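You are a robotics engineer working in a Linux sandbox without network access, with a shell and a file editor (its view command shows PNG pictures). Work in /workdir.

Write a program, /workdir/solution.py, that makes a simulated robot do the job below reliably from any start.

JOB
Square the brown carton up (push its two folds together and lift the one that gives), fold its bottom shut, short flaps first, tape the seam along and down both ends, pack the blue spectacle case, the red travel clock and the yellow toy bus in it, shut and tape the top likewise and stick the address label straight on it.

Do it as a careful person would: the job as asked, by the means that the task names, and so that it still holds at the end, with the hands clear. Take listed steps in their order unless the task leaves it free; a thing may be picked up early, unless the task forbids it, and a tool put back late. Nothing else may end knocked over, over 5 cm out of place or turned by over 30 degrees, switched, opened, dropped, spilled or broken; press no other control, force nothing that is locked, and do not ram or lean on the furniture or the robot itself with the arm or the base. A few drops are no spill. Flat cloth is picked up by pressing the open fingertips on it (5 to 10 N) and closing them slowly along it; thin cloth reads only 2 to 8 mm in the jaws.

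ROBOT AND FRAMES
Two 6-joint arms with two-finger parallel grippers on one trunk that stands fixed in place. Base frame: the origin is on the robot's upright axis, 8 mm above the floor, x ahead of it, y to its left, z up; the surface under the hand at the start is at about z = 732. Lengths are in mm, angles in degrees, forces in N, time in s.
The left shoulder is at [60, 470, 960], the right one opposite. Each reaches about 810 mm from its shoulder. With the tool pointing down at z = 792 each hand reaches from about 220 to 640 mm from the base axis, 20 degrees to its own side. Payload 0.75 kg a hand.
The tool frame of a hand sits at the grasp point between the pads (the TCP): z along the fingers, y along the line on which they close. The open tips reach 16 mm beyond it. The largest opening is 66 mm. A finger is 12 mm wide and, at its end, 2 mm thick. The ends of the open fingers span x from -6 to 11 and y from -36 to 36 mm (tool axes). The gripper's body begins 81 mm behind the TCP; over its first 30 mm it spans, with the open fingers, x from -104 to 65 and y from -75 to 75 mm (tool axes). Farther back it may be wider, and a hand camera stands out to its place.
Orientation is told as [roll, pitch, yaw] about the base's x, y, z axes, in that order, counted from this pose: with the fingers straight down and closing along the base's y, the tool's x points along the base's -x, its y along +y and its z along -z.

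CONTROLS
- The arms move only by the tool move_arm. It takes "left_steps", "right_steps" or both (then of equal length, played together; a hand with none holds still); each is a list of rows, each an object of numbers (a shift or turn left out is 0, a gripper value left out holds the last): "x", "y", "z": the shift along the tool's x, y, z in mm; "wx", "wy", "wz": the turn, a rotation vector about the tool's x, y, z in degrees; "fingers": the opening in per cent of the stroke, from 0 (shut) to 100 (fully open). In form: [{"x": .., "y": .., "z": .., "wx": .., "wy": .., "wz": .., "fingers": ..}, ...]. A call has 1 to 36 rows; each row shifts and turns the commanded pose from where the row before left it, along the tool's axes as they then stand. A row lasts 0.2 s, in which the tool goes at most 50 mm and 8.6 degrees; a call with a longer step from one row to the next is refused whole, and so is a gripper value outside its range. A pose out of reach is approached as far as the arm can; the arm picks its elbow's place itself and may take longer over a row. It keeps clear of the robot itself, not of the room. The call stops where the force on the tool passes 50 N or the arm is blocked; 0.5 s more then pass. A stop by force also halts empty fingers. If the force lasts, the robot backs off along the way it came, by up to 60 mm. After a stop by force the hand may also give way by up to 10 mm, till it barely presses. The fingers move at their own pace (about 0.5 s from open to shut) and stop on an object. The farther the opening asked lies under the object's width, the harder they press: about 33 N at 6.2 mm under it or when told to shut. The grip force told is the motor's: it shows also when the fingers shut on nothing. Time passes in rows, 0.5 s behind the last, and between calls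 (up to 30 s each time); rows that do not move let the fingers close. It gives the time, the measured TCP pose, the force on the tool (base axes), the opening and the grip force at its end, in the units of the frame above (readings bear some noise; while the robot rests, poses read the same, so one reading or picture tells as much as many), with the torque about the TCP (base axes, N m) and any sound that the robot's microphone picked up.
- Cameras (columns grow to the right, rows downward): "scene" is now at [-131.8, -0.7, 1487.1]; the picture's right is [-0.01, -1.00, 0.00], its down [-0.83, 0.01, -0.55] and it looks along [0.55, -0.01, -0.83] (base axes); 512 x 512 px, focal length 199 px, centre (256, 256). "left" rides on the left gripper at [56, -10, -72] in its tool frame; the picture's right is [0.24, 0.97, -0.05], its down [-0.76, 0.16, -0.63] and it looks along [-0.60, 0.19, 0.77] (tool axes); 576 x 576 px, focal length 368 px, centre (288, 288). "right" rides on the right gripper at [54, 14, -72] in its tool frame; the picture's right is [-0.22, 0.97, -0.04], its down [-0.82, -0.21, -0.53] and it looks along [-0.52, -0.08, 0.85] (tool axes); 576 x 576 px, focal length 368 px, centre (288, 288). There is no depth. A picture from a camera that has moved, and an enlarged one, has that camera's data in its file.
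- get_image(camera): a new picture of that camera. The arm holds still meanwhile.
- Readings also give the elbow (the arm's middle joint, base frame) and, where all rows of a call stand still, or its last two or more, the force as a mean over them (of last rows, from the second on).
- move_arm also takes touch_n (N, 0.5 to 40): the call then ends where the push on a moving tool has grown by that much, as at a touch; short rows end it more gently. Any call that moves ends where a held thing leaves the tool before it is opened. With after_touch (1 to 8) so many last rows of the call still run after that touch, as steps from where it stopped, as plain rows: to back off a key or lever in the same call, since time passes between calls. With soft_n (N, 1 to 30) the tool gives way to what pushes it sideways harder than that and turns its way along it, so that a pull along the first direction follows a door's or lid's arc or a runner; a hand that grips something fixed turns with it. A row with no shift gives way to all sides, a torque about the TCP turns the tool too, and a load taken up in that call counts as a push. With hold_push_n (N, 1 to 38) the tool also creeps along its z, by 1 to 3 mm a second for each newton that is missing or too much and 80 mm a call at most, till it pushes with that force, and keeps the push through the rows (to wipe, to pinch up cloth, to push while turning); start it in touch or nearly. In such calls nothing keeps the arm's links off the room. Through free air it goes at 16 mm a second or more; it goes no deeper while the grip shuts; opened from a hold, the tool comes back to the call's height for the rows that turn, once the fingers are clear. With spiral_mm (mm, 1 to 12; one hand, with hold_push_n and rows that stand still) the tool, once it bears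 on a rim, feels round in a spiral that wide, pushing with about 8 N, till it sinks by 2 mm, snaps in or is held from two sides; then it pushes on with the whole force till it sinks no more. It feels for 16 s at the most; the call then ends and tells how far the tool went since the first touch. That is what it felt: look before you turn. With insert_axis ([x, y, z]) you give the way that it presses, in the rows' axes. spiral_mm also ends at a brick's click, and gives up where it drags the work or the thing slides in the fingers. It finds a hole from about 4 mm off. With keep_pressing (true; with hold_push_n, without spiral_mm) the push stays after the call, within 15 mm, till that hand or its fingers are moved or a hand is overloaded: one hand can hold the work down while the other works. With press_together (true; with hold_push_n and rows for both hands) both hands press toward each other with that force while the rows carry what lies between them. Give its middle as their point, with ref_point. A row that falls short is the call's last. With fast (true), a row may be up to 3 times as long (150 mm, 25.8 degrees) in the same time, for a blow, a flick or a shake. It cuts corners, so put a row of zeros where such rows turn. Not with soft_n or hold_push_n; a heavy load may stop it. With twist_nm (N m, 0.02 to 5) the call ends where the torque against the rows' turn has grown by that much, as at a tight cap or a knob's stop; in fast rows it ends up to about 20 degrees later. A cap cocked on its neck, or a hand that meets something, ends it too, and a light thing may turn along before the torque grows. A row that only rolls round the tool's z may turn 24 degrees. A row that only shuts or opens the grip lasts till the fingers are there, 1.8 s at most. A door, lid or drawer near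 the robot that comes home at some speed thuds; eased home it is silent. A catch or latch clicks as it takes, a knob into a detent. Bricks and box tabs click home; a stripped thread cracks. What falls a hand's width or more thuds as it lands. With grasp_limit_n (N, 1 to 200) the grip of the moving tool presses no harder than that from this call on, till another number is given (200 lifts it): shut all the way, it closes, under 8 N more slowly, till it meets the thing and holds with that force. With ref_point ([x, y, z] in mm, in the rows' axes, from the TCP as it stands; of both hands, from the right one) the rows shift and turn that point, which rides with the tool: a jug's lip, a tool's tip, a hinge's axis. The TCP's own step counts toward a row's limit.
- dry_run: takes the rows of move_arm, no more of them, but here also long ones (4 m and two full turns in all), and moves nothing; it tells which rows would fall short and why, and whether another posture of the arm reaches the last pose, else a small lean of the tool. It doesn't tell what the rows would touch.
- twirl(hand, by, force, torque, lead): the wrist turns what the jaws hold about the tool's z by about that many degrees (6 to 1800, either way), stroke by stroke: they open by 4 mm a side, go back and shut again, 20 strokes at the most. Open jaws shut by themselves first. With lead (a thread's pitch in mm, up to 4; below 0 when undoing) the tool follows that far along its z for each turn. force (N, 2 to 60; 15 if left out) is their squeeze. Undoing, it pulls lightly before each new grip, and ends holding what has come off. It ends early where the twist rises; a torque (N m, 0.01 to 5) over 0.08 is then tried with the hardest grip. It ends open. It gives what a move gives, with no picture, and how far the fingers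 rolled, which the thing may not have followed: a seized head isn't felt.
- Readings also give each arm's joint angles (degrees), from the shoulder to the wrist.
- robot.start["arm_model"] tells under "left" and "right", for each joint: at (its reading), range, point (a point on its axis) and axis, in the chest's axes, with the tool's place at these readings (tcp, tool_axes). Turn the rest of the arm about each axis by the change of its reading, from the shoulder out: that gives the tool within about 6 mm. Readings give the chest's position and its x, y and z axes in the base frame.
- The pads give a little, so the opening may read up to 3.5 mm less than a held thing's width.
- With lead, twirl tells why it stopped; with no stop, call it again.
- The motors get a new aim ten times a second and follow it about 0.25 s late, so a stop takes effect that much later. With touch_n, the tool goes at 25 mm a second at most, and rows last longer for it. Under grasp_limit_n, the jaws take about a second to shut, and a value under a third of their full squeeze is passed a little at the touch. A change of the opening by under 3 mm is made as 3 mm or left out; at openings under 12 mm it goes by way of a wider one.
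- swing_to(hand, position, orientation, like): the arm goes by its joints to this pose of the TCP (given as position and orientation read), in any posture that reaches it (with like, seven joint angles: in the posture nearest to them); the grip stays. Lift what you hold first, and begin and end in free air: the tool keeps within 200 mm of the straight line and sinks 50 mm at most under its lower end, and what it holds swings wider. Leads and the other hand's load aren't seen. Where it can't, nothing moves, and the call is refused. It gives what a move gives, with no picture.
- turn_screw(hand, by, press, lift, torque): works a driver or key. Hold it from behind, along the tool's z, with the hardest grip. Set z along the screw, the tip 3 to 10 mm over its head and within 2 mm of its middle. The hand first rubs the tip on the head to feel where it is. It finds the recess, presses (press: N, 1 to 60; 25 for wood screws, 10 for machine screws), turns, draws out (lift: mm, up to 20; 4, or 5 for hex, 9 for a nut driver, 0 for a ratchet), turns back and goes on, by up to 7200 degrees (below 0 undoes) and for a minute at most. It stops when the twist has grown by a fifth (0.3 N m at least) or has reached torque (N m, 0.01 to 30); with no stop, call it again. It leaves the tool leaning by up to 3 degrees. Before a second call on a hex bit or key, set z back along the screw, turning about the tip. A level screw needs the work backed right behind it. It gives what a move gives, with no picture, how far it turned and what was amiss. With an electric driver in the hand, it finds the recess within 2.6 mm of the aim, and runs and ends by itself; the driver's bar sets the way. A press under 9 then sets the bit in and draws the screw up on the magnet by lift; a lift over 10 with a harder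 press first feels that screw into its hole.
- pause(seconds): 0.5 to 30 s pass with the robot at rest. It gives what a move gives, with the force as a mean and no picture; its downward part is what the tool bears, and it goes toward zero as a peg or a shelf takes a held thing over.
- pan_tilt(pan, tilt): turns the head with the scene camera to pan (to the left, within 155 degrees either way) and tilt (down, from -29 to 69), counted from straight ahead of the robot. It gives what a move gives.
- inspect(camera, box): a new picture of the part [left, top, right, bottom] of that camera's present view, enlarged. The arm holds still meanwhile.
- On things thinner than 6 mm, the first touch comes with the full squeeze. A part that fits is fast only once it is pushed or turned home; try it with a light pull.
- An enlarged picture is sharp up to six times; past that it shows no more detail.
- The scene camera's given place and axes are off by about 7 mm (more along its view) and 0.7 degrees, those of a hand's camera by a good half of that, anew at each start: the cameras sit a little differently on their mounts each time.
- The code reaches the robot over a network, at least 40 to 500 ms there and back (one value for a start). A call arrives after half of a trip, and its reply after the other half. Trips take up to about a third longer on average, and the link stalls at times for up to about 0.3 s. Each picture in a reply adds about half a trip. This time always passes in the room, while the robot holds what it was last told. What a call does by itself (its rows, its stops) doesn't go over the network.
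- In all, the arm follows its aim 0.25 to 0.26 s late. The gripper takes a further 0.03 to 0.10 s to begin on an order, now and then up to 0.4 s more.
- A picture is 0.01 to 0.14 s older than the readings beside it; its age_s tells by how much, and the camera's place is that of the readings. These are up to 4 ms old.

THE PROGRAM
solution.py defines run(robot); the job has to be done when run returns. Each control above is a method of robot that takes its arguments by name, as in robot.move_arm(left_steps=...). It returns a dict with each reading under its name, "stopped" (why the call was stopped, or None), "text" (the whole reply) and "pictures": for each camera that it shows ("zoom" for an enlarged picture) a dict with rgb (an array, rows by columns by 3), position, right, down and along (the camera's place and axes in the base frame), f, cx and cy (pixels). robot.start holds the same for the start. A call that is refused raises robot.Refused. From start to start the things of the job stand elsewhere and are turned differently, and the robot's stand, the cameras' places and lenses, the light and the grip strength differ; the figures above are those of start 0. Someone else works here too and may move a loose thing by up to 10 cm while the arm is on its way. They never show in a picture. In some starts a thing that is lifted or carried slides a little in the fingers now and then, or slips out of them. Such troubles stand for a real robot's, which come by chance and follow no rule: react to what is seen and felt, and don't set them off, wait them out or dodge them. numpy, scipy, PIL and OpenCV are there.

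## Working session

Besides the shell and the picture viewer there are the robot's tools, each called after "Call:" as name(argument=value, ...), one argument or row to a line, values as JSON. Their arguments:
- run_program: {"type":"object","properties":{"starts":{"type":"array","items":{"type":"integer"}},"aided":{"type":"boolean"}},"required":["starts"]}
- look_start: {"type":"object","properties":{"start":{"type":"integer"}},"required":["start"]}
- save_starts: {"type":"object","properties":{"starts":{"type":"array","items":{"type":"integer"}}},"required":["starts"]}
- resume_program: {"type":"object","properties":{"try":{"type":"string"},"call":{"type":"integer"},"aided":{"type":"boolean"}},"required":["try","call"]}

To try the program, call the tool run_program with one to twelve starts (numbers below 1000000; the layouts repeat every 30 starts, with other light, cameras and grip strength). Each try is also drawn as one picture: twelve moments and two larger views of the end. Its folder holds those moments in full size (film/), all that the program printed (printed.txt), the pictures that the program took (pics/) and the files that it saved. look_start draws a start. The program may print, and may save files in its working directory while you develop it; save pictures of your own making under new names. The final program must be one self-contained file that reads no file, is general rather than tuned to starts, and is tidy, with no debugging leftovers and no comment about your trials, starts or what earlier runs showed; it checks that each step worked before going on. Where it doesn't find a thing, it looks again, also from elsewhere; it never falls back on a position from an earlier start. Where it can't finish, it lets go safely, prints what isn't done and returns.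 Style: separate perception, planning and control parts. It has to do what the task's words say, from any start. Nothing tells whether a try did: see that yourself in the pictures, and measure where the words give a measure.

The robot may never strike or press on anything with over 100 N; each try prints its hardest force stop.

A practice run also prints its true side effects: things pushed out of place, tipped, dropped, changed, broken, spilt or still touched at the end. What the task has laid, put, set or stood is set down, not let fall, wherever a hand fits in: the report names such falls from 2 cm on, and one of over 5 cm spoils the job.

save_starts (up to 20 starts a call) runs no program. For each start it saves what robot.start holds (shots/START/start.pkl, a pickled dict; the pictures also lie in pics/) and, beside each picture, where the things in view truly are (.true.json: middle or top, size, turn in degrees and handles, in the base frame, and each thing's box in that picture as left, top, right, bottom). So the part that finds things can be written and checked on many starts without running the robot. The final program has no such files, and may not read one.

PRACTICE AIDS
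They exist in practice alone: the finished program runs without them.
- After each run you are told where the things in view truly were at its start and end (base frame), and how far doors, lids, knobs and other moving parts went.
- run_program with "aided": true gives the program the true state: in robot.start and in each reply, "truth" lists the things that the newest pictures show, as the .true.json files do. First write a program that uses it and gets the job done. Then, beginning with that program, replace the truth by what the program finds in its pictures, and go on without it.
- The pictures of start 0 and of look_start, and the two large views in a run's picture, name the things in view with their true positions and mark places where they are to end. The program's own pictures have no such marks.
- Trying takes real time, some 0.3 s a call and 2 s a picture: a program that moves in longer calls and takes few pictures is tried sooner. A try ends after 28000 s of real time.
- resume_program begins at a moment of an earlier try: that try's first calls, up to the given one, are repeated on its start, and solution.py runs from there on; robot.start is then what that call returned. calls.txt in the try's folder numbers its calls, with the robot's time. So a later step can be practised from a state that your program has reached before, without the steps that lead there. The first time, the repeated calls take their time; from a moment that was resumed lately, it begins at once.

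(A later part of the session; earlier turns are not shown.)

```bash
cd /workdir; cat src/j_plan_flaps.py
```

```text
# ======================================================================================
# Planning: folding, taping and carrying
# ======================================================================================

SHORT_FLAPS = {'left': LEFT, 'right': RIGHT}
LONG_FLAPS = {'left': BACK, 'right': FRONT}
PINCH_DEPTH = 27.0
SPREAD = -38.0      # where the long flaps rest for packing


def inward(frame, side):
    """The heading from a hand's end of the carton to its middle."""
    return frame.yaw + 90 - 90 * SIDES[side]


class Flap:
    """One free flap of the standing carton, to be bent inward (sense 1) or outward (-1) by a fingertip."""

    def __init__(self, carton, k, sense):
        self.hinge, self.rest, self.sense = carton._replace(corner=90).hinge(k), carton.flaps[k], sense
        self.length, self.radius = (LENGTH, 46.0) if k in (FRONT, BACK) else (WIDTH, 37.0)

    def spot(self, angle, off=0.0):
        """Where the fingertip touches the flap at some angle, or stands off it."""
        return self.hinge.at(rot_x(-angle) @ (0, -BOARD / 2 - self.sense * (BOARD + off), self.radius))

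    def push(self, angle):
        """The force that holds it there. The crease is elastic at first and then yields."""
        moment = np.clip(0.049 * self.sense * (angle - self.rest), 0, max(0.31 + 0.018 * self.sense * angle, 0))
        return self.hinge.R @ rot_x(-angle) @ EY * self.sense * moment * self.length / self.radius

    def stroke(self, angles):
        """Spots and pushes that come down beside the flap and bend it through some angles.

        A flap that leans against the stroke is first carried upright by its edge."""
        leaning = max(-self.sense * self.rest, 0)
        out, low = 25 + FLAP * sin(leaning), FLAP * cos(leaning) - 26
        way = [((out, 70 if self.sense > 0 and leaning < 10 else 100), NO_PUSH), ((out, low), NO_PUSH),
               ((out - 12, low + 2), NO_PUSH), ((14, self.radius), self.push(0))]
        return ([(self.hinge.at((0, -self.sense * beside, height)), push) for (beside, height), push in way]
                + [(self.spot(angle), self.push(angle)) for angle in angles])


def over_short_flap(carton, side):
    """Tool axes with the jaws closing along the seam."""
    return [tool_axes(inward(carton.base, side), lean, SIDES[side] * roll)
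            for lean, roll in around((14, 20, 8, 26), (-90, 90))]


def over_long_flap(carton, side, leans, cants):
    """Tool axes that lean in from a hand's end of the carton, and a little from its side."""
    return [carton.base.R @ rot_x(-SIDES[side] * cant) @ tool_axes(90 - 90 * SIDES[side], lean)
            for lean, cant in around(leans, cants)]


def plan_short_flaps(carton, boxes):
    """Each hand folds its short flap in with one finger, and ends astride of flap and wall."""
    def ways(side):
        flap = Flap(carton, SHORT_FLAPS[side], 1)
        for axes in over_short_flap(carton, side):
            closing = axes[:, 1] * np.sign(axes[:, 1] @ flap.hinge.R[:, 1])
            spots = flap.stroke((25, 50, 70, 90)) + [
                (flap.hinge.at((0, inside, height)), -down * UP) for inside, height, down in
                ((37, -PINCH_DEPTH, 6), (34, -PINCH_DEPTH, 6), (42, 0, 0), (42, 80, 0))]
            yield [Goal(tip_pose(spot - closing * width / 2 - 6 * axes[:, 0], axes), width, push)
                   for (spot, push), width in zip(spots, [0] * 6 + [30] + [WIDEST] * 5)]

    return choose_ways(ways, boxes)


def plan_long_flaps(carton, boxes):
    """The hands push the long flaps down from opposite sides, so that the carton stays where it is."""
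    def ways(side):
        flap = Flap(carton, LONG_FLAPS[side], 1)
        back = [(flap.spot(55, 6), NO_PUSH), (flap.spot(65, 70), NO_PUSH)]
        for axes in over_long_flap(carton, side, (35, 40, 28), (12, 22)):
            yield [Goal(tip_pose(spot, axes), 0, push) for spot, push in flap.stroke((20, 45, 70, 92)) + back]

    return choose_ways(ways, boxes, 0)


def plan_spreading(carton, boxes):
    """The hands bend the long flaps outward, to make room for a hand between them."""
    def ways(side):
        flap = Flap(carton, LONG_FLAPS[side], -1)
        back = [(flap.spot(SPREAD + 8), NO_PUSH), (flap.hinge.at((0, 0, 100)), NO_PUSH)]
        for axes in over_long_flap(carton, side, (28, 32, 22), (8, 14)):
            yield [Goal(tip_pose(spot, axes), 0, push) for spot, push in flap.stroke((-25, -50, -72)) + back]

    return choose_ways(ways, boxes, 0)


def pressing(spot, axes, width, push, height=60):
    return [Goal(tip_pose(spot + height * UP, axes), width), Goal(tip_pose(spot, axes), width, push)]


def plan_seam_hold(carton, boxes):
    """The left hand presses both long flaps down, with a finger on either side of the seam."""
    spot, push = carton.rim.at((-45, 0, BOARD)), carton.base.R @ (1, 0, -15)
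    return Room('left', boxes).choose(pressing(spot, tool_axes(carton.base.yaw, lean), WIDEST, push, 85)
                                      for lean in (34, 40, 28))


def plan_side_hold(carton, boxes):
    """The left hand steadies the carton from beside the seam, clear of the gun."""
    spot, push = carton.rim.at((-20, 50, BOARD)), carton.base.R @ (-2, -1.5, -18)
    return Room('left', boxes, 0).choose(pressing(spot, tool_axes(carton.base.yaw - turn, lean, -90), 0, push, 30)
                                         for turn, lean in around((60, 75), (42, 50)))


GUN_WEIGHT, CARTON_WEIGHT, ITEM_WEIGHT = 4.7, 1.0, 0.8
GUN_LEANS = (38, 35)     # of the fingers on the handle, for the wrist to follow the whole seam


def gun_grasp(lean=GUN_LEANS[0]):
    """The tool in the gun's frame."""
    return Pose(GUN_GRIP, tool_axes(0, lean, 180))


def gun_load(grasp):
    boxes = Thing(GUN, upright(0, 0, 0, 0), np.ones(3), 0).boxes()
    return Load.held_by(grasp, boxes, GUN_WEIGHT, ROLLER)


class Track(namedtuple('Track', 'x z normal pitch')):
    """A point of the tape's way in the carton's rim frame, the tilt of the surface there, and that of the gun."""

    FORCES = {90: 7.0, 0: 11.0, -90: 9.0}

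    def goal(self, carton, grasp, effort=0.0, off=0.0):
        """The right hand's goal for the roller to press on that point, or to stand off it."""
        normal = rot_y(self.normal) @ UP
        axes = rot_y(self.pitch) @ np.column_stack([-UP, EX, -EY])
        gun = Pose(vec(self.x, 0, self.z) + (ROLLER_RADIUS + off) * normal - axes @ ROLLER, axes)
        return Goal(carton.rim @ gun @ grasp, None, carton.rim.R @ (-effort * self.FORCES[self.normal] * normal))


BESIDE_RIGHT_END = Track(END + 40, 10, 90, 6)
# The tape's way, in stretches that are each long enough for the tape to be heard coming off the roll.
UP_AND_OVER = [[Track(END, -56, 90, 6), Track(END, -39, 90, 6)], [Track(END, -39, 90, 6), Track(END, -8, 90, 6)],
               [Track(END, 6, 90, 6), Track(END - 22, BOARD, 0, 2), Track(60, BOARD, 0, 1)],
               [Track(60, BOARD, 0, 1), Track(15, BOARD, 0, 0)]]
ON_AND_DOWN = [[Track(15, BOARD, 0, 0), Track(-35, BOARD, 0, -14)], [Track(-35, BOARD, 0, -14), Track(-85, BOARD, 0, -30)],
               [Track(-END - 20, BOARD, 0, -44), Track(-END, -14, -90, -52), Track(-END, -33, -90, -52)],
               [Track(-END, -33, -90, -52), Track(-END, -58, -90, -52)]]
CUTS = [Track(-END, -58, -90, pitch) for pitch in (-34, -26)]      # tilted back, the gun sets its blade on the tape
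AWAY = [Track(-END - 16, -54, -90, -36), Track(-END - 20, 15, -90, -34), Track(-END - 10, 70, -90, -20)]


def taping_slack(carton, boxes, grasp):
    tracks = [UP_AND_OVER[0][0], *[stretch[-1] for stretch in UP_AND_OVER + ON_AND_DOWN], CUTS[-1], *AWAY]
    way = [tracks[0].goal(carton, grasp, off=25)] + [track.goal(carton, grasp) for track in tracks]
    return Room('right', boxes, 26, gun_load(grasp)).slack(way)


def plan_end_view(carton, boxes):
    """A pose from which the right hand's camera sees the end wall that the head's camera cannot."""
    return Room('right', boxes).choose(tip_pose(carton.rim.at((END + off, 0, 25)), tool_axes(carton.base.yaw + 180, lean))
                                       for off, lean in around((70, 45), (25, 35)))


def gun_slack(scene, place, grasp):
    """How well the right hand can pick the gun up from a place, or put it down there."""
    room = Room('right', scene.boxes(but=[GUN]) + [scene.carton.box, scene.top()], 54)
    return 1.5 * room.slack([(place @ grasp).shifted(up * UP) for up in (0, 100)])


def gun_grasps(leans):
    """Grasps on the handle. Where the wrist needs it, they are a little askew."""
    return (Pose(GUN_GRIP, rot_z(turn) @ rot_x(cant) @ gun_grasp(lean).R)
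            for lean, turn, cant in around(leans, either_way(12, 4), either_way(8, 8)))


def plan_gun_move(scene, place):
    """A grasp with which the gun can be laid elsewhere."""
    places = scene.things[GUN].pose, place
    return best_of(gun_grasps((20, 10, 0, 30, -10)), least(lambda grasp: (gun_slack(scene, at, grasp) for at in places)))


def plan_gun_grasp(scene):
    """A grasp with which the gun can be picked up and led along the seam."""
    def slacks(grasp):
        yield gun_slack(scene, scene.things[GUN].pose, grasp)
        yield 2 * taping_slack(scene.carton, scene.boxes(but=[GUN]), grasp)

    return best_of(gun_grasps(GUN_LEANS), least(slacks))


def plan_gun_rest(scene):
    """A free place from which the gun can be picked up for taping."""
    blocks = Blocks(scene.boxes(but=[GUN]) + [scene.carton.box])

    def slacks(place):
        points = np.vstack([edge_points(box.corners()) for box in scene.things[GUN]._replace(pose=place).boxes()])
        yield scene.edge_distance(points).min() / 30
        yield blocks.gaps(points).min() / 25 - 0.6
        yield gun_slack(scene, place, gun_grasp())

    return best_of((upright(400 + x, y - 560, scene.table, 40 + yaw) @ upright(-GUN_GRIP[0], 0, 0, 0) for x, y, yaw in
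                    around(either_way(120, 30), either_way(150, 30), either_way(120, 20))), least(slacks))


def standing_slack(scene, carton):
    """How well the carton stands on the table. At need, one corner may jut out a little."""
    return scene.edge_distance(carton.base.at(grid((-END, END), (-SIDE, SIDE), (0,)))).min() / 50 + 0.7


def closing_slacks(scene, carton, boxes):
    """What has to hold for the carton to be shut and taped where it stands."""
    yield standing_slack(scene, carton)
    yield Blocks(boxes).gaps(carton.outline()).min() / 25
    yield taping_slack(carton, boxes, gun_grasp())
    for plan in (plan_seam_hold, plan_side_hold, plan_short_flaps, plan_long_flaps):
        yield plan(carton, boxes).slack


SQUEEZE = 9.0


class Squeeze(namedtuple('Squeeze', 'frame roll lean')):
    """The carton held by its end walls: the open left fingers roll it, the shut right ones are its pivot.

    The frame is level and midway between the hands. The roll counts from where the left hand's bracket is on top.
    Half way round that hand lies level, and upside down it leans from above again."""

    def goal(self, side, force=0.0, off=0.0):
        sign, lean = SIDES[side], 90 - (90 - self.lean) * cos(self.roll)
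        axes = rot_x(self.roll) @ tool_axes(0, lean) if side == 'left' else tool_axes(138, 67, 55)
        spot = self.frame.at((-sign * (END + 5 * norm(axes[1:, 2]) + off), 0, 0))
        push = force * (sign * self.frame.R[:, 0] + 0.07 * UP)
        return Goal(tip_pose(spot, self.frame.R @ axes), WIDEST if side == 'left' else 0.0, push)

    def raised(self, height):
        return self._replace(frame=self.frame.shifted(height * UP))

    def toward(self, other):
        """Holds in between, up to another one."""
        distance, angle = self.frame.gap(other.frame)
        shares = np.linspace(0, 1, int(max(distance / 60, angle / 12, abs(other.roll - self.roll) / 12)) + 2)[1:]
        return [Squeeze(self.frame.toward(other.frame, share), *((1 - share) * vec(*self[1:]) + share * vec(*other[1:])))
                for share in shares]


def plan_squeeze(carton, boxes, roll):
    """How the hands take hold of the standing carton, or let go of it."""
    def slacks(hold):
        for side in SIDES:
            yield Room(side, boxes).slack([hold.goal(side), hold.goal(side, off=18)])

    frame = carton.tube.shifted((12 if carton.under else -12) * UP)
    return best_of((Squeeze(frame, roll, lean) for lean in (46, 42, 55, 70)), least(slacks))


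def plan_carrying(carton, site, boxes):
    """The holds through which the hands take the carton to a site, and turn it over if it is to stand on its other end."""
    over = carton.under != site.under
    first, last = plan_squeeze(carton, boxes, 180 * over).option, plan_squeeze(site, boxes, 0).option
    if not (first and last):
        return Choice(None, 0.0)
    rooms, points = {side: Room(side, boxes) for side in SIDES}, last.frame.local(site.outline())

    def way(x, y, height, yaw):
        level = site.base.p[2] + height
        middle = [Squeeze(upright(x, y, level, yaw), roll, 46) for roll in (180, 20) if over]
        keys = [first, first.raised(level - first.frame.p[2]), *middle, last.raised(level - last.frame.p[2]), last.raised(20)]
        return [first] + [hold for a, b in zip(keys, keys[1:]) for hold in a.toward(b)] + [last]

    def slacks(holds):
        for side, room in rooms.items():
            yield room.slack([hold.goal(side) for hold in holds])
        for hold in holds[1:-1]:
            yield rooms['left'].blocks.gaps(hold.frame.at(points @ rot_x(hold.roll).T)).min() / 20

    if over:
        options = around((370, 330), (-110, -60, -160), (175, 240), (-24, -15))
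    else:
        options = [(0, 0, height, 0) for height in (first.frame.p[2] + 20 - site.base.p[2], 130, 190)]
    return best_of((way(*values) for values in options), least(slacks))
```

```bash
cd /workdir; cat dev/l.sh; bash dev/s.sh '071_start0' shut_bottom | head -60
```

```text
#!/bin/bash
# l.sh RUNGLOB [from-checkpoint]
for d in /workdir/runs/$1; do echo "## $(basename $d)"; if [ -n "$2" ] && grep -q "== $2 done" $d/log.txt; then sed -n "/== $2 done/,\$p" $d/log.txt; else cat $d/log.txt; fi | grep -v '^    \|^Traceback' | sed 's/view look_at_carton<_look2/view/; s/\.0\([],  ]\)/\1/g; s/, /,/g' | cut -c1-200; done
## 071_start0
== shut_bottom done #113 t=267
#114 t=267 view look_for [346,-167,853] -49 90
found tape gun ([413,-507,759],8,np.float64(1.19))
#116 t=278 view is_gone<straddle [346,-167,853] -49 90
there 0.46 894
#117 straddle R [377,-529,748] sf[2,0,1] F[-2,1,1] w54
#118 grasp R [379,-531,747] sf[0,2,2] F[0,0,0] w22
#119 take_gun R [379,-530,848] sf[0,0,1] F[0,0,-5] w22
#122 t=295 view look_at_gun [346,-167,853] -49 90
gun [3,3.8,1,0,10.8,0.5] 0.88 (0.3647021161562882,582.031668235464)
#124 t=301 view [346,-167,853] -49 90
  carton q=0.32 len=2534 [347,-164,852] yaw -48.6 corner 86.5 [44,90,47,92]
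#126 hold_down L [372,-86,910] sf[2,0,-4] F[1,-3,14] w64
#127 tape_seam R [529,-242,1020] sf[-1,0,0] F[3,1,-4] w22
#128 roll_along R [514,-221,1035] sf[10,-17,2] F[0,-2,-6] w22
#129 roll_along R [515,-222,1034] sf[10,-17,3] F[3,-3,-6] w22
#130 roll_along R [515,-221,1068] sf[10,-17,0] F[1,-1,-7] w22
#131 !! move_arm  ['heard: rip']
#131 roll_along R [515,-221,1065] sf[9,-17,3] F[4,-3,-7] w22
#132 roll_along R [486,-200,1073] sf[-12,20,23] F[7,-3,-3] w22
PRINT Once more,since the roller has left its way.
#133 !! move_arm  ['heard: rip']
#133 back_off R [482,-197,1090] sf[-8,17,6] F[2,-4,-5] w22
#134 !! move_arm  ['heard: snap']
#134 withdraw R [472,-178,1196] sf[2,-3,-2] F[-4,-1,-6] w22
#135 back_off L [372,-87,909] sf[2,1,-3] F[-2,3,4] w65
#136 withdraw L [372,-90,994] sf[2,4,-2] F[-1,0,-1] w66
#138 t=331 view look_at_gun [345,-170,853] -48 90
gun [-1.6,3,0.4,-1.4,0,4] 1.01 (0.5214011583807534,602.3386395306615)
#140 t=332 view [345,-170,853] -48 90
  carton q=0.16 len=2665 [341,-167,852] yaw -47.9 corner 86.5 [44,90,47,92]
#142 hold_down L [371,-86,909] sf[3,0,-3] F[0,0,15] w66
#143 tape_seam R [527,-239,1019] sf[-1,0,-1] F[4,1,-4] w22
#144 !! move_arm  ['heard: rip']
#144 roll_along R [520,-230,1035] sf[3,-5,1] F[4,-3,-6] w22
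#145 !! move_arm  ['heard: rip']
#145 roll_along R [520,-230,1066] sf[2,-5,1] F[3,-3,-6] w22
#146 !! move_arm  ['heard: rip']
#146 roll_along R [488,-206,1074] sf[-16,28,21] F[7,-5,-3] w22
PRINT Once more,since the roller has left its way.
#147 !! move_arm  ['heard: rip']
#147 back_off R [484,-201,1093] sf[-12,23,1] F[3,-4,-3] w22
#148 !! move_arm  ['heard: snap']
#148 withdraw R [471,-178,1194] sf[1,0,-2] F[-3,-2,-7] w22
#149 back_off L [372,-88,909] sf[2,2,-3] F[-2,3,6] w66
#150 withdraw L [372,-87,993] sf[2,0,0] F[0,0,-2] w66
#152 t=357 view look_at_gun [347,-176,853] -49 90
gun [-0.4,-0.3,0,0,0.3,-0.8] 1.05 (0.5196294969313292,626.7185533883298)
#154 t=358 view [347,-176,853] -49 90
#155 t=358 view [347,-176,853] -49 90
  carton q=0.16 len=2720 [345,-175,852] yaw -46.9 corner 86.5 [44,90,47,92]
#157 hold_down L [370,-86,908] sf[4,0,-2] F[0,1,15] w66
#158 tape_seam R [526,-240,1019] sf[0,0,-1] F[2,1,-3] w22
#159 !! move_arm  ['heard: rip']
#159 roll_along R [521,-233,1034] sf[2,-3,1] F[4,-4,-6] w22
#160 !! move_arm  ['heard: rip']
#160 roll_along R [521,-233,1066] sf[2,-3,0] F[4,-4,-6] w22
#161 !! move_arm  ['heard: rip']
#161 roll_along R [490,-207,1073] sf[-18,29,21] F[9,-4,-2] w22
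```

```bash
cd /workdir; for s in 3 12; do bash dev/s.sh "071_start$s" shut_bottom | grep "roll_along\|^gun\|PRINT\|snap\|cut_tape\|==" | head -42 | cut -c1-90; done
```

```text
== shut_bottom done #142 t=331
gun [2,-0.8,1,2.6,6.8,-1] 1.01 (0.5225959129537123,649.5696017151234)
#156 roll_along R [522,-232,1037] sf[1,-3,2] F[3,-4,-6] w22
#157 roll_along R [521,-231,1069] sf[2,-3,1] F[3,-4,-7] w22
#158 roll_along R [474,-182,1094] sf[-2,4,5] F[2,0,5] w22
#159 roll_along R [443,-146,1095] sf[-3,4,4] F[1,0,4] w22
#163 roll_along R [379,-77,1097] sf[-2,5,4] F[-1,-2,3] w22
#164 roll_along R [315,-2,1087] sf[-4,3,4] F[0,-3,3] w22
#165 roll_along R [260,67,1007] sf[-12,5,-1] F[-4,4,-2] w23
#166 roll_along R [259,67,982] sf[-11,6,-1] F[-3,5,-2] w23
#167 roll_along R [262,66,982] sf[-14,6,-1] F[-4,5,-2] w24
#168 cut_tape R [285,36,1018] sf[-6,2,-7] F[-3,7,-2] w24
#169 cut_tape R [298,19,1032] sf[-2,1,-12] F[-2,8,0] w24
#170 !! move_arm  ['heard: snap']
gun [6.6,-2.4,1,0.4,5.7,-2.3] 0.95 (0.4936363131342279,671.9849036964823)
== tape_bottom done #187 t=452
== turn_over done #227 t=577
PRINT FAILED spread_flaps #227 Trouble('there is no room to work on the table')
== shut_bottom done #130 t=306
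gun [-9,2.2,0,-3,4,3.5] 0.84 (0.4008612892963658,602.0040130753506)
#145 roll_along R [516,-186,1035] sf[6,-8,0] F[4,-2,-6] w22
#146 roll_along R [514,-184,1034] sf[8,-10,1] F[4,-3,-6] w22
#147 roll_along R [513,-183,1068] sf[9,-11,-2] F[4,-1,-6] w22
#148 roll_along R [512,-183,1066] sf[9,-11,1] F[4,-2,-6] w22
#149 roll_along R [475,-169,1071] sf[-13,22,23] F[8,-4,-4] w22
PRINT Once more,since the roller has left its way.
#151 !! move_arm  ['heard: rip,snap']
gun [8,0.4,-1.2,0.8,-1.7,-1.4] 1.02 (0.4843700902827017,658.6907232215917)
#161 roll_along R [516,-188,1043] sf[6,-7,0] F[3,-3,-5] w22
#162 roll_along R [515,-185,1043] sf[7,-10,1] F[5,-3,-7] w22
#163 roll_along R [514,-183,1075] sf[8,-12,0] F[4,-2,-6] w22
#164 roll_along R [476,-170,1080] sf[-15,22,23] F[8,-3,-2] w22
PRINT Once more,since the roller has left its way.
#166 !! move_arm  ['heard: snap']
gun [5.4,0.4,0.4,0.4,2,2.4] 1.05 (0.4845245139258143,650.5615792853038)
#176 roll_along R [519,-193,1049] sf[3,-1,0] F[5,-3,-6] w22
#177 roll_along R [519,-192,1081] sf[2,-3,-2] F[5,-4,-7] w22
#178 roll_along R [479,-174,1085] sf[-19,27,23] F[9,-4,-4] w23
PRINT Once more,since the roller has left its way.
#180 !! move_arm  ['heard: snap']
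gun [3.6,-0.8,0,0.3,2,1.5] 1.06 (0.4868328695218667,670.5465529317443)
PRINT Once more,since a thing is not where it was.
gun [2,-0.8,0,-0.3,0,1.5] 1.08 (0.4605244735210661,755.0839125621995)
#194 roll_along R [528,-206,1055] sf[2,-3,-1] F[4,-3,-5] w22
#195 roll_along R [527,-206,1086] sf[3,-4,-1] F[4,-4,-6] w22
#196 roll_along R [471,-167,1108] sf[-3,5,5] F[2,0,5] w22
#197 roll_along R [432,-139,1109] sf[-2,6,5] F[2,0,5] w22
#201 roll_along R [355,-80,1108] sf[-1,6,7] F[0,-1,2] w22
#202 roll_along R [275,-18,1097] sf[-1,5,6] F[-1,-2,2] w22
#203 roll_along R [207,40,1017] sf[-10,5,-2] F[-4,3,-2] w22
#204 roll_along R [207,40,992] sf[-10,6,-1] F[-4,4,-3] w22
#205 !! move_arm  ['heard: snap']
#205 cut_tape R [242,12,1028] sf[-6,5,-4] F[-5,6,-3] w23
gun [1.8,0.1,0.4,-0.3,2,-2] 1.06 (0.5309068517395368,711.4123265651401)
== tape_bottom done #223 t=524
== turn_over done #243 t=591
== spread_flaps done #251 t=625
== pack done #310 t=750
== shut_top done #338 t=855
gun [-1.6,0.3,-1,-1.8,3.2,1.5] 1.03 (0.45078099018517914,636.2284933418928)
```

```bash
cd /workdir; for s in 22 6; do bash dev/s.sh "071_start$s" shut_bottom | head -50 | cut -c1-110; done
```

```text
## 071_start22
== shut_bottom done #151 t=378
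#152 t=378 view look_for [339,-157,861] -35 90
found tape gun ([446,-453,769],55,np.float64(1.16))
#154 t=388 view is_gone<straddle [339,-157,861] -35 90
there 0.44 931
#155 straddle R [441,-492,760] sf[0,-1,-1] F[-1,0,1] w54
#156 grasp R [442,-493,759] sf[0,0,0] F[-2,0,1] w22
#157 !! move_arm stopped in row 5 (right hand): the held thing left the tool; the commanded pose is now the me
#157 take_gun R [445,-492,836] sf[0,0,0] F[1,-1,-1] w0
#158 release R [446,-493,837] sf[-1,0,-1] F[0,0,0] w0
#159 release R [446,-493,837] sf[-1,0,-2] F[0,0,-1] w66
PRINT Once more,since the right hand has missed or lost what it was to hold.
#162 t=404 view look_for [339,-157,861] -35 90
found tape gun ([446,-454,769],57,np.float64(1.14))
#164 t=410 view is_gone<straddle [339,-157,861] -35 90
there 0.42 900
#165 straddle R [442,-495,758] sf[1,1,1] F[-1,1,1] w54
#166 grasp R [444,-495,759] sf[-1,1,0] F[-1,1,2] w22
#167 take_gun R [444,-496,859] sf[-1,1,0] F[0,0,-6] w22
#168 !! move_arm stopped in row 36 (right hand): the held thing left the tool; the commanded pose is now the m
#169 release R [563,-205,1115] sf[-1,-1,-9] F[3,1,1] w0
#170 release R [563,-206,1115] sf[-1,0,-9] F[0,1,-1] w66
PRINT Once more,since the right hand has missed or lost what it was to hold.
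#173 t=433 view look_for    
found tape gun ([590,-403,769],64,np.float64(0.84))
#175 t=439 view is_gone<straddle [297,-124,861] -30 90
there 0.18 829
#176 !! move_arm stopped in row 6 (right hand): the force on the tool changed by as much as was asked; the com
#176 straddle R [604,-445,811] sf[0,0,0] F[2,0,3] w54
#177 withdraw R [606,-445,905] sf[-2,1,-14] F[-1,0,-1] w54
PRINT Once more,since a finger came down on the tape gun.
#180 t=450 view look_for  [297,-124,861] -30 90
found tape gun ([600,-404,769],64,np.float64(0.83))
#182 t=456 view is_gone<straddle [297,-124,861] -30 90
there 0.19 826
#183 straddle R [602,-445,759] sf[1,0,0] F[-2,0,1] w54
#184 grasp R [604,-445,760] sf[-1,0,-1] F[-1,0,0] w42
#185 release R [604,-445,760] sf[-1,0,-1] F[-1,0,1] w42
#186 release R [604,-445,759] sf[-1,1,0] F[0,0,0] w66
PRINT Once more,since the right hand has missed or lost what it was to hold.
#188 t=469 view look_for  [297,-124,861] -30 90
found tape gun ([595,-400,769],63,np.float64(0.83))
#190 t=475 view is_gone<straddle [297,-124,861] -30 90
there 0.2 811
#191 !! move_arm stopped in row 7 (right hand): the force on the tool changed by as much as was asked; the com
#191 straddle R [610,-445,809] sf[0,0,0] F[1,0,3] w54
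#192 withdraw R [612,-446,903] sf[-2,1,-15] F[1,0,-1] w54
PRINT Once more,since a finger came down on the tape gun.
#195 t=486 view look_for  [297,-124,861] -30 90
## 071_start6
== shut_bottom done #142 t=384
#143 t=384 view look_for  [384,-145,855] -39 90
found tape gun ([532,-483,760],-33,np.float64(1.13))
#145 t=396 view is_gone<straddle [384,-145,855] -39 90
there 0.41 117
#146 straddle R [489,-479,749] sf[2,-2,1] F[-1,-1,1] w54
#147 grasp R [491,-479,749] sf[1,-2,1] F[-2,0,2] w22
#148 take_gun R [492,-480,850] sf[0,-1,0] F[-1,-1,-6] w22
#149 !! move_arm stopped in row 19 (right hand): the held thing left the tool; the commanded pose is now the m
#150 release R [599,-277,1016] sf[-1,0,-3] F[0,0,0] w0
#151 release R [599,-277,1019] sf[-1,0,-6] F[0,0,-1] w66
PRINT Once more,since the right hand has missed or lost what it was to hold.
#154 t=417 view look_for  [384,-145,855] -39 90
found tape gun None
#155 t=417 view look_for  [384,-145,855] -39 90
found tape gun ([597,-270,760],-120,np.float64(1.03))
#157 t=424 view is_gone<straddle [384,-145,855] -39 90
there 0.51 572
#158 straddle R [600,-216,744] sf[3,-3,0] F[1,0,1] w54
#159 grasp R [601,-216,745] sf[2,-2,0] F[0,0,4] w23
#160 take_gun R [604,-216,849] sf[-1,-3,-4] F[0,0,-6] w22
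#162 set_down R [434,-561,759] sf[-4,1,-3] F[0,-1,1] w22
#163 set_down R [434,-561,754] sf[-4,1,-4] F[0,0,1] w22
#164 release R [434,-561,752] sf[-3,1,-1] F[0,0,0] w22
#165 release R [431,-561,751] sf[0,1,0] F[0,0,1] w54
#166 withdraw R [430,-561,820] sf[1,1,1] F[1,0,-1] w54
PRINT Once more,since the tape gun had to be laid ready.
#168 t=453 view look_for  [384,-145,855] -39 90
found tape gun ([458,-518,760],38,np.float64(1.14))
#170 t=460 view is_gone<straddle [384,-145,855] -39 90
there 0.44 944
#171 straddle R [440,-555,750] sf[2,0,0] F[-1,1,1] w54
#172 grasp R [440,-556,750] sf[2,1,1] F[-1,2,1] w22
#173 take_gun R [443,-557,851] sf[-1,2,-1] F[1,1,-6] w22
#175 t=475 view look_at_gun [384,-145,855] -39 90
gun [5.8,-0.4,-2,-0.3,0.5,-1.3] 1.08 (0.47802195663527297,763.3195801992512)
#178 t=482 view [384,-145,855] -39 90
  carton q=0.33 len=2826 [385,-148,852] yaw -39.6 corner 90.5 [47,38,50,90]
#180 hold_down L [396,-62,911] sf[0,-2,-4] F[0,-1,14] w64
#181 tape_seam R [573,-194,1025] sf[1,-2,0] F[4,1,-4] w22
#182 !! move_arm  ['heard: rip']
#182 roll_along R [568,-189,1042] sf[2,-4,-1] F[5,-4,-6] w22
#183 !! move_arm  ['heard: rip']
#183 roll_along R [566,-189,1075] sf[4,-3,-3] F[3,-3,-5] w22
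#184 !! move_arm  ['heard: rip,rip']
#184 roll_along R [511,-149,1094] sf[-1,5,6] F[2,0,5] w22
#185 !! move_arm  ['heard: rip']
#185 roll_along R [474,-117,1095] sf[-1,4,6] F[3,1,4] w22
#186 tape_seam L [399,-62,938] sf[-3,-2,-2] F[0,0,-2] w66
```

```bash
cd /workdir; ls runs/071_start22 | grep -v '^cp_\|^p[0-9]' ; sed -n '155,159p;166,170p' runs/071_start22/calls.txt | cut -c1-300; bash dev/s.sh "071_start6" shut_bottom | sed -n '51,100p' | cut -c1-110
```

```text
calls.txt
film
film.png
log.txt
pics
printed.txt
solution.py
155 392.1 s move_arm
156 393.6 s move_arm
157 395.2 s move_arm
158 396.2 s move_arm
159 397.9 s move_arm
166 415.4 s move_arm
167 417.3 s move_arm
168 425.8 s move_arm
169 426.9 s move_arm
170 428.6 s move_arm
#188 hold_down L [441,-40,907] sf[6,-2,-1] F[3,1,16] w0
#189 !! move_arm  ['heard: rip,rip']
#189 roll_along R [399,-57,1096] sf[0,4,6] F[-1,-2,3] w22
#190 !! move_arm  ['heard: rip,rip,rip']
#190 roll_along R [322,6,1086] sf[1,5,6] F[0,-3,2] w22
#191 !! move_arm  ['heard: rip,rip']
#191 roll_along R [253,68,1008] sf[-5,4,-2] F[-6,4,-2] w22
#192 !! move_arm  ['heard: rip']
#192 roll_along R [253,68,983] sf[-5,3,-2] F[-5,4,-2] w22
#193 !! move_arm  ['heard: snap']
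#193 cut_tape R [286,39,1015] sf[-1,2,-3] F[-5,4,-4] w22
#194 tape_seam R [310,21,1157] sf[0,-1,-4] F[1,1,-6] w22
#195 tape_seam L [444,-43,940] sf[4,2,-3] F[0,1,-2] w0
#198 t=548 view look_at_gun [384,-144,855] -39 90
gun [2,-0.3,0.6,0,1.7,-3] 1.06 (0.47891122448644463,717.6806372018046)
#199 !! move_arm stopped in row 10 (right hand): the held thing left the tool; the commanded pose is now the m
#200 release R [577,-378,954] sf[-2,-1,-3] F[0,0,-1] w0
#201 release R [577,-378,954] sf[-2,-1,-3] F[0,0,-1] w66
PRINT Once more,since the right hand has missed or lost what it was to hold.
#204 t=560 view look_for  [384,-144,855] -39 90
found tape gun None
#205 t=560 view look_for  [384,-144,855] -39 90
found tape gun ([591,-242,760],-158,np.float64(0.99))
#207 t=568 view is_gone<straddle [384,-144,855] -39 90
there 0.45 513
#208 straddle R [627,-199,750] sf[0,-5,-5] F[3,1,2] w54
#209 grasp R [628,-201,748] sf[-1,-2,-4] F[3,2,8] w24
#210 !! move_arm stopped in row 6 (right hand): the held thing left the tool; the commanded pose is now the me
#210 take_gun R [633,-200,868] sf[0,0,0] F[-5,-2,0] w0
#211 release R [634,-199,873] sf[-2,-1,-5] F[-1,0,-1] w0
#212 release R [635,-199,874] sf[-2,-1,-6] F[0,0,0] w66
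PRINT Once more,since the right hand has missed or lost what it was to hold.
#215 t=586 view look_for  [388,-136,855] -36 90
found tape gun None
#216 t=586 view look_for  [388,-136,855] -36 90
found tape gun None
#217 t=586 view look_for  [388,-136,855] -36 90
found tape gun None
#218 t=586 view look_for  [388,-136,855] -36 90
found tape gun None
#222 t=593 view look_for  [388,-136,855] -36 90
found tape gun None
#223 t=593 view look_for  [388,-136,855] -36 90
found tape gun None
#227 t=598 view look_for  [388,-136,855] -36 90
found tape gun None
#228 t=598 view look_for  [388,-136,855] -36 90
found tape gun None
#233 hand view
found tape gun ([615,-182,760],-144,np.float64(1.05))
```

View /workdir/runs/071_start22/film.png

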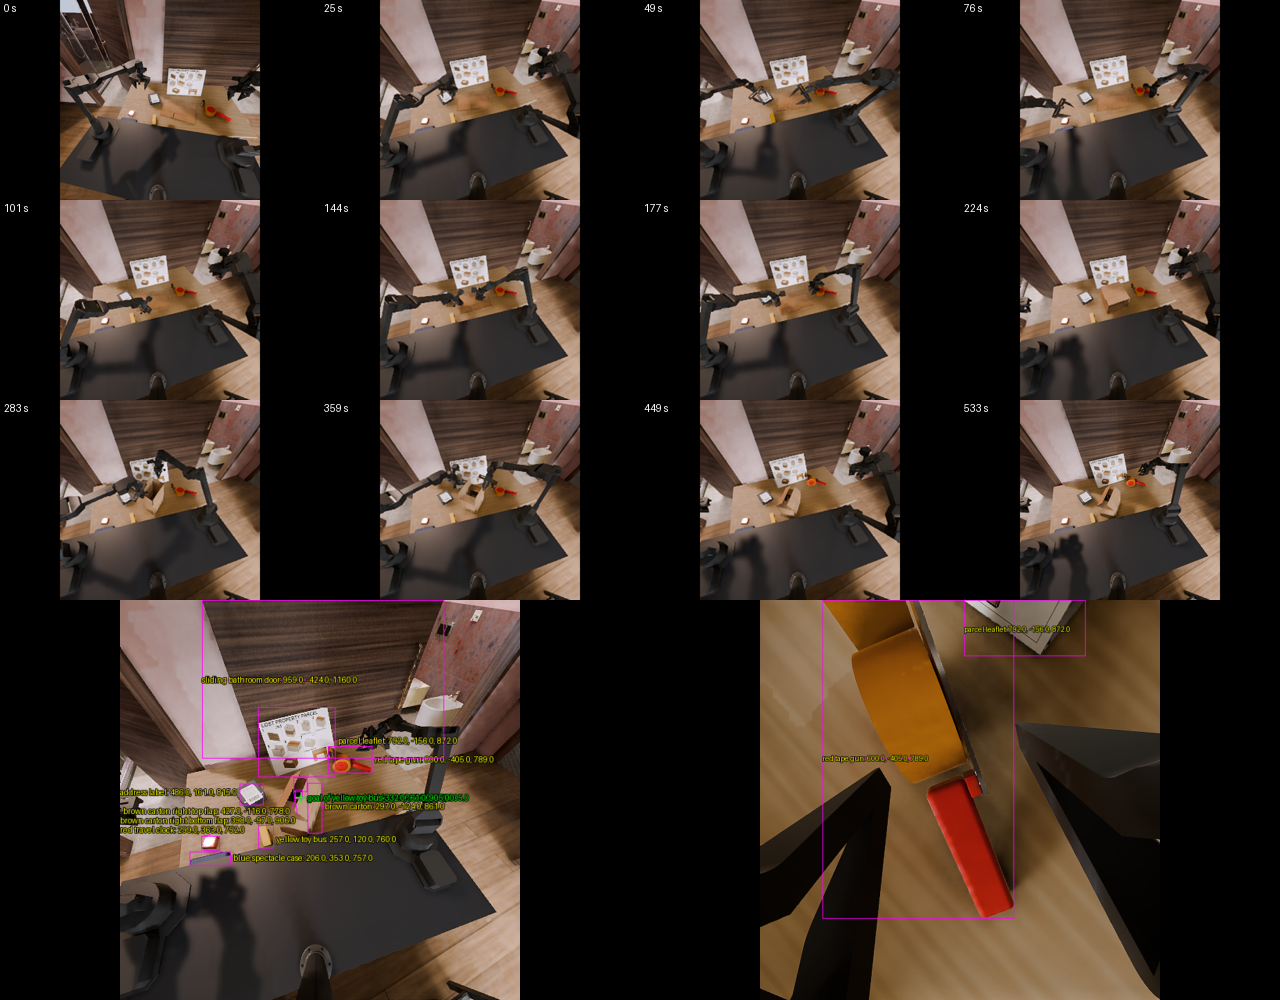

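```bash
cd /workdir
bash dev/s.sh "071_start3" tape_bottom | grep -v "^there\|grip" | tail -32 | cut -c1-130; bash dev/s.sh "071_start12" | grep -B2 -A1 "stopped" | cut -c1-140 | head -40; bash dev/s.sh "071_start15" | tail -5
```

```text
  carton q=0.35 len=1311 [342,-156,856] yaw -48 corner 87.5 [90,90,90,90]
site [395,-90,-44]
#193 t=476 view [341,-161,859] -49 90
  carton q=0.34 len=1076 [341,-156,856] yaw -48.2 corner 87.5 [90,90,90,90]
#194 squeeze L [308,-15,844] sf[1,2,0] F[0,0,1] w66 R [484,-208,842] sf[0,1,2] F[-2,-1,2] w0
#195 squeeze L [320,-27,842] sf[2,0,2] F[-2,2,1] w66 R [475,-194,845] sf[-3,0,-1] F[3,0,0] w0
#196 squeeze L [321,-30,862] sf[0,3,-4] F[-7,8,-1] w66 R [473,-196,860] sf[-2,2,-1] F[8,-8,-2] w0
#199 squeeze L [314,-12,821] sf[0,0,0] F[-7,6,1] w66 R [475,-169,822] sf[0,1,-1] F[4,-7,1] w0
#200 squeeze L [314,-11,814] sf[1,-1,2] F[-6,7,1] w66 R [475,-169,816] sf[0,1,1] F[4,-6,0] w0
#201 squeeze L [314,-12,811] sf[1,0,1] F[-6,6,2] w66 R [476,-169,812] sf[0,1,0] F[4,-6,1] w0
#202 squeeze L [314,-12,806] sf[1,0,0] F[-5,5,1] w66 R [477,-169,810] sf[-1,1,-4] F[3,-5,5] w0
#203 squeeze L [314,-11,800] sf[1,-1,1] F[-5,5,0] w66 R [476,-169,805] sf[0,1,-3] F[3,-5,4] w0
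#204 squeeze L [314,-10,795] sf[0,-2,1] F[-6,5,2] w66 R [476,-169,800] sf[-1,1,-4] F[2,-6,4] w0
#205 squeeze L [316,-9,791] sf[-2,-3,1] F[-6,6,2] w66 R [477,-168,795] sf[-1,0,-4] F[3,-5,4] w0
#206 squeeze L [316,-11,796] sf[-2,-1,-2] F[0,-2,-2] w66 R [478,-170,796] sf[-3,2,-1] F[-1,-1,-2] w0
#207 squeeze L [298,1,861] sf[3,-1,0] F[0,0,-1] w66 R [491,-180,863] sf[-2,0,-2] F[2,1,-2] w0
#211 t=524 view  [399,-91,883] -43 180
#212 t=524 view  [399,-91,883] -43 180
  carton q=0.18 len=3554 NONE
#213 t=524 view  [399,-91,883] -43 180
#214 t=524 view  [399,-91,883] -43 180
  carton q=0.18 len=3626 NONE
#218 t=549 view  [399,-91,883] -43 180
#219 t=549 view  [399,-91,883] -43 180
  carton q=0.16 len=3467 NONE
#223 t=563 view  [399,-91,883] -43 180
#224 t=563 view  [399,-91,883] -43 180
  carton q=0.24 len=1507 [645,-347,789] yaw -9.2 corner 86.6 [3,-29,-1,-19]
== turn_over done #227 t=577
<run_path>.Trouble: there is no room to work on the table

PRINT FAILED spread_flaps #227 Trouble('there is no room to work on the table')
#41 touch_table R [307,-456,742] sf[-2,1,-4] F[-6,1,28] w0
#42 touch_table R [305,-458,785] sf[0,3,2] F[0,0,-2] w0
#45 !! move_arm stopped in row 4 (left hand): the force on the tool passed its limit at 87 N (the readings are from after the stop); the com
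#45 touch_table L [336,259,780] sf[0,0,0] F[0,0,0] w0
#46 !! move_arm stopped in row 3 (left hand): the force on the tool passed its limit at 60 N (the readings are from after the stop); the com
#46 touch_table L [336,259,780] sf[0,0,0] F[-2,0,6] w0
#47 !! move_arm stopped in row 3 (left hand): the force on the tool passed its limit at 81 N (the readings are from after the stop); the com
#47 touch_table L [338,258,780] sf[0,0,0] F[-1,-1,4] w0
#48 !! move_arm stopped in row 4 (left hand): the force on the tool passed its limit at 73 N (the readings are from after the stop); the com
#48 touch_table L [339,257,780] sf[0,0,0] F[1,-1,4] w0
#49 !! move_arm stopped in row 4 (left hand): the force on the tool passed its limit at 71 N (the readings are from after the stop); the com
#49 touch_table L [340,257,780] sf[0,0,0] F[0,-1,3] w0
#50 !! move_arm stopped in row 4 (left hand): the force on the tool passed its limit at 76 N (the readings are from after the stop); the com
#50 touch_table L [341,256,780] sf[0,0,0] F[0,0,3] w0
#51 !! move_arm stopped in row 4 (left hand): the force on the tool passed its limit at 66 N (the readings are from after the stop); the com
#51 touch_table L [342,255,780] sf[0,0,0] F[0,0,6] w0
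#52 !! move_arm stopped in row 4 (left hand): the force on the tool passed its limit at 78 N (the readings are from after the stop); the com
#52 touch_table L [344,254,780] sf[0,0,0] F[0,-1,5] w0
#53 !! move_arm stopped in row 4 (left hand): the force on the tool passed its limit at 60 N (the readings are from after the stop); the com
#53 touch_table L [345,253,780] sf[0,0,0] F[-2,0,6] w0
#54 !! move_arm stopped in row 5 (left hand): the force on the tool passed its limit at 73 N (the readings are from after the stop); the com
#54 touch_table L [347,252,780] sf[0,0,0] F[0,0,7] w0
#55 !! move_arm stopped in row 4 (left hand): the force on the tool passed its limit at 75 N (the readings are from after the stop); the com
#55 touch_table L [350,249,780] sf[0,0,0] F[0,1,6] w0
#56 !! move_arm stopped in row 4 (left hand): the force on the tool passed its limit at 70 N (the readings are from after the stop); the com
#56 touch_table L [351,248,780] sf[0,0,0] F[-1,0,7] w0
#85 t=157 view genexpr<survey [275,-420,748] -111 0
#86 t=157 view genexpr<survey [275,-420,748] -111 0
<run_path>.Trouble: the carton is nowhere to be seen

PRINT FAILED get_ready #86 Trouble('the carton is nowhere to be seen')
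```

```bash
cd /workdir; cat dev/mont.py | head -20; ls runs/071_start3/film; python3 dev/mont.py 3 450 runs/071_start3/p193*.png runs/071_start3/p211*.png runs/071_start15/p086*.png
```

```text
import sys, os
from PIL import Image, ImageDraw
def mont(files, out, cols=3, size=512):
    ims=[]
    for f in files:
        im=Image.open(f).convert('RGB'); w,h=im.size; s=size/max(w,h)
        im=im.resize((int(w*s),int(h*s)),Image.LANCZOS)
        d=ImageDraw.Draw(im); t=os.path.basename(os.path.dirname(f))[-9:]+'/'+os.path.basename(f)[:-4]
        d.rectangle([0,0,6*len(t)+4,12],fill=(0,0,0)); d.text((2,0),t,fill=(255,255,0)); ims.append(im)
    rows=(len(ims)+cols-1)//cols
    hh=max(i.size[1] for i in ims)
    W=Image.new('RGB',(cols*size,rows*hh))
    for i,im in enumerate(ims): W.paste(im,((i%cols)*size,(i//cols)*hh))
    W.save(out)
if __name__=='__main__':
    mont(sys.argv[3:], '/workdir/tmp/m.png', int(sys.argv[1]), int(sys.argv[2]))
00_0s.png
01_23s.png
02_51s.png
03_79s.png
04_109s.png
05_144s.png
06_194s.png
07_248s.png
08_325s.png
09_407s.png
10_547s.png
11_577s.png
```

View /workdir/tmp/m.png

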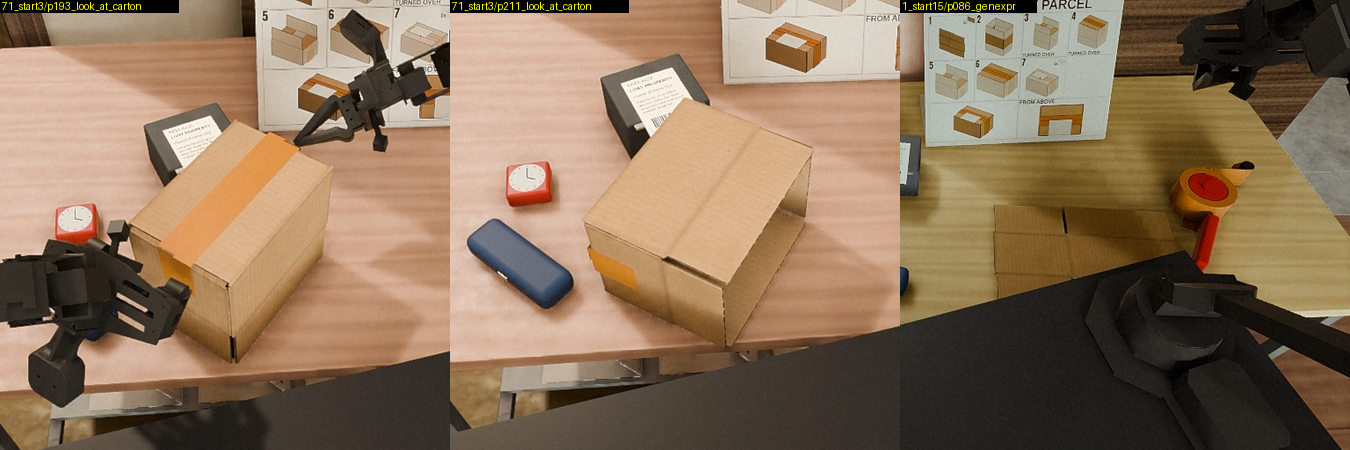

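```bash
cd /workdir; cat dev/xlib.py; cat dev/cp.py; cd dev; OMP_NUM_THREADS=1 python3 surv.py 071_start15:1 071_start15:40 071_start15:84 -q; ls ../runs/071_start15/p*genexpr.png | wc -l
```

```text
def snap(j,cam,tag,point=None,reach=80):
    r=j.rig.robot.get_image(camera=cam); p=Picture.from_reply(r['pictures'][cam])
    if point is not None:
        half=int(np.clip(reach*p.scale(point),30,p.rgb.shape[0]/2)); l,t=np.clip(p.project(point).astype(int)-half,0,p.rgb.shape[0]-2*half).tolist()
        r=j.rig.robot.inspect(camera=cam,box=[l,t,l+2*half,t+2*half]); p=Picture.from_reply(r['pictures']['zoom'])
    Image.fromarray(p.rgb).save(f'p{j.rig.robot.n:03d}_{cam}_{tag}.png')
    L=j.rig.robot.T.get('address label',{}); C=j.rig.robot.T.get('brown carton',{})
    log(f'#{j.rig.robot.n} snap',tag,L.get('centre'),L.get('yaw'),L.get('tilt'),L.get('foot_top_z'),C.get('centre'),C.get('yaw'))
def watch(j,point,dist,facings,leans=(80,70,60,50),hs=(0,30,60,100)):
    room=Room('right',j.scene.boxes()+[j.scene.carton.box,j.scene.top()]+j.arms['left'].boxes())
    opts=[tip_pose(point-dist*rot_z(f)@EX+h*UP,tool_axes(f,l,r)) for h,f,(l,r) in around(hs,facings,[(l,180) for l in leans]+[(l-20,0) for l in leans])]
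    c=room.choose(opts); log('watch',c.slack,f0(c.option.p)); j.travel('right',c.option)
import sys; sys.path.insert(0,'/workdir/dev')
import lib
from lib import *
class _U(pickle.Unpickler):
    def persistent_load(s,k): return None if k=='robot' else getattr(lib,k)
def load_job(run,name):
    n,d=_U(open(glob.glob(f'/workdir/runs/{run}/cp_{name}.pkl')[0],'rb')).load(); j=Job.__new__(Job); j.__dict__.update(d); return j
071_start15:1 address label leaflet 0.95 table 0.17 leaf@[111, -36, 1] err []
071_start15:40 address label leaflet 0.94 table 0.22 leaf@[101, -24, 1] err []
14multiprocessing.pool.RemoteTraceback: 
"""
Traceback (most recent call last):
  File "/workdir/tmp/_all.py", line 1008, in <genexpr>
    left, right = (Finder(self.view(point, reach), point) for point, reach in
                          ~~~~~~~~~^^^^^^^^^^^^^^
  File "/workdir/dev/surv.py", line 8, in <lambda>
    P=[load_pic(f) for f in fs]; [setattr(p,"hidden",grown(p.hidden|p.cover([b.corners() for b in ARM_BASES]),1)) for p in P if int(run[:3])<71]; it=iter(P); c=Calibration(); c.table=P[0].d['table']; sc=Scene(c,lambda *a:next(it)); r=sc.survey()
                                                                                                                                                                                                                             ~~~~^^^^
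StopIteration

The above exception was the direct cause of the following exception:

Traceback (most recent call last):
  File "/workdir/dev/surv.py", line 8, in one
    P=[load_pic(f) for f in fs]; [setattr(p,"hidden",grown(p.hidden|p.cover([b.corners() for b in ARM_BASES]),1)) for p in P if int(run[:3])<71]; it=iter(P); c=Calibration(); c.table=P[0].d['table']; sc=Scene(c,lambda *a:next(it)); r=sc.survey()
                                                                                                                                                                                                                                          ~~~~~~~~~^^
  File "/workdir/tmp/_all.py", line 1008, in survey
    left, right = (Finder(self.view(point, reach), point) for point, reach in
    ^^^^^^^^^^^
RuntimeError: generator raised StopIteration
"""

The above exception was the direct cause of the following exception:

Traceback (most recent call last):
  File "/workdir/dev/surv.py", line 24, in <module>
    for o,im in mp.Pool(2).imap(one,A): print(o,flush=True); ims.append(im)
                ~~~~~~~~~~~~~~~^^^^^^^
RuntimeError: generator raised StopIteration
```

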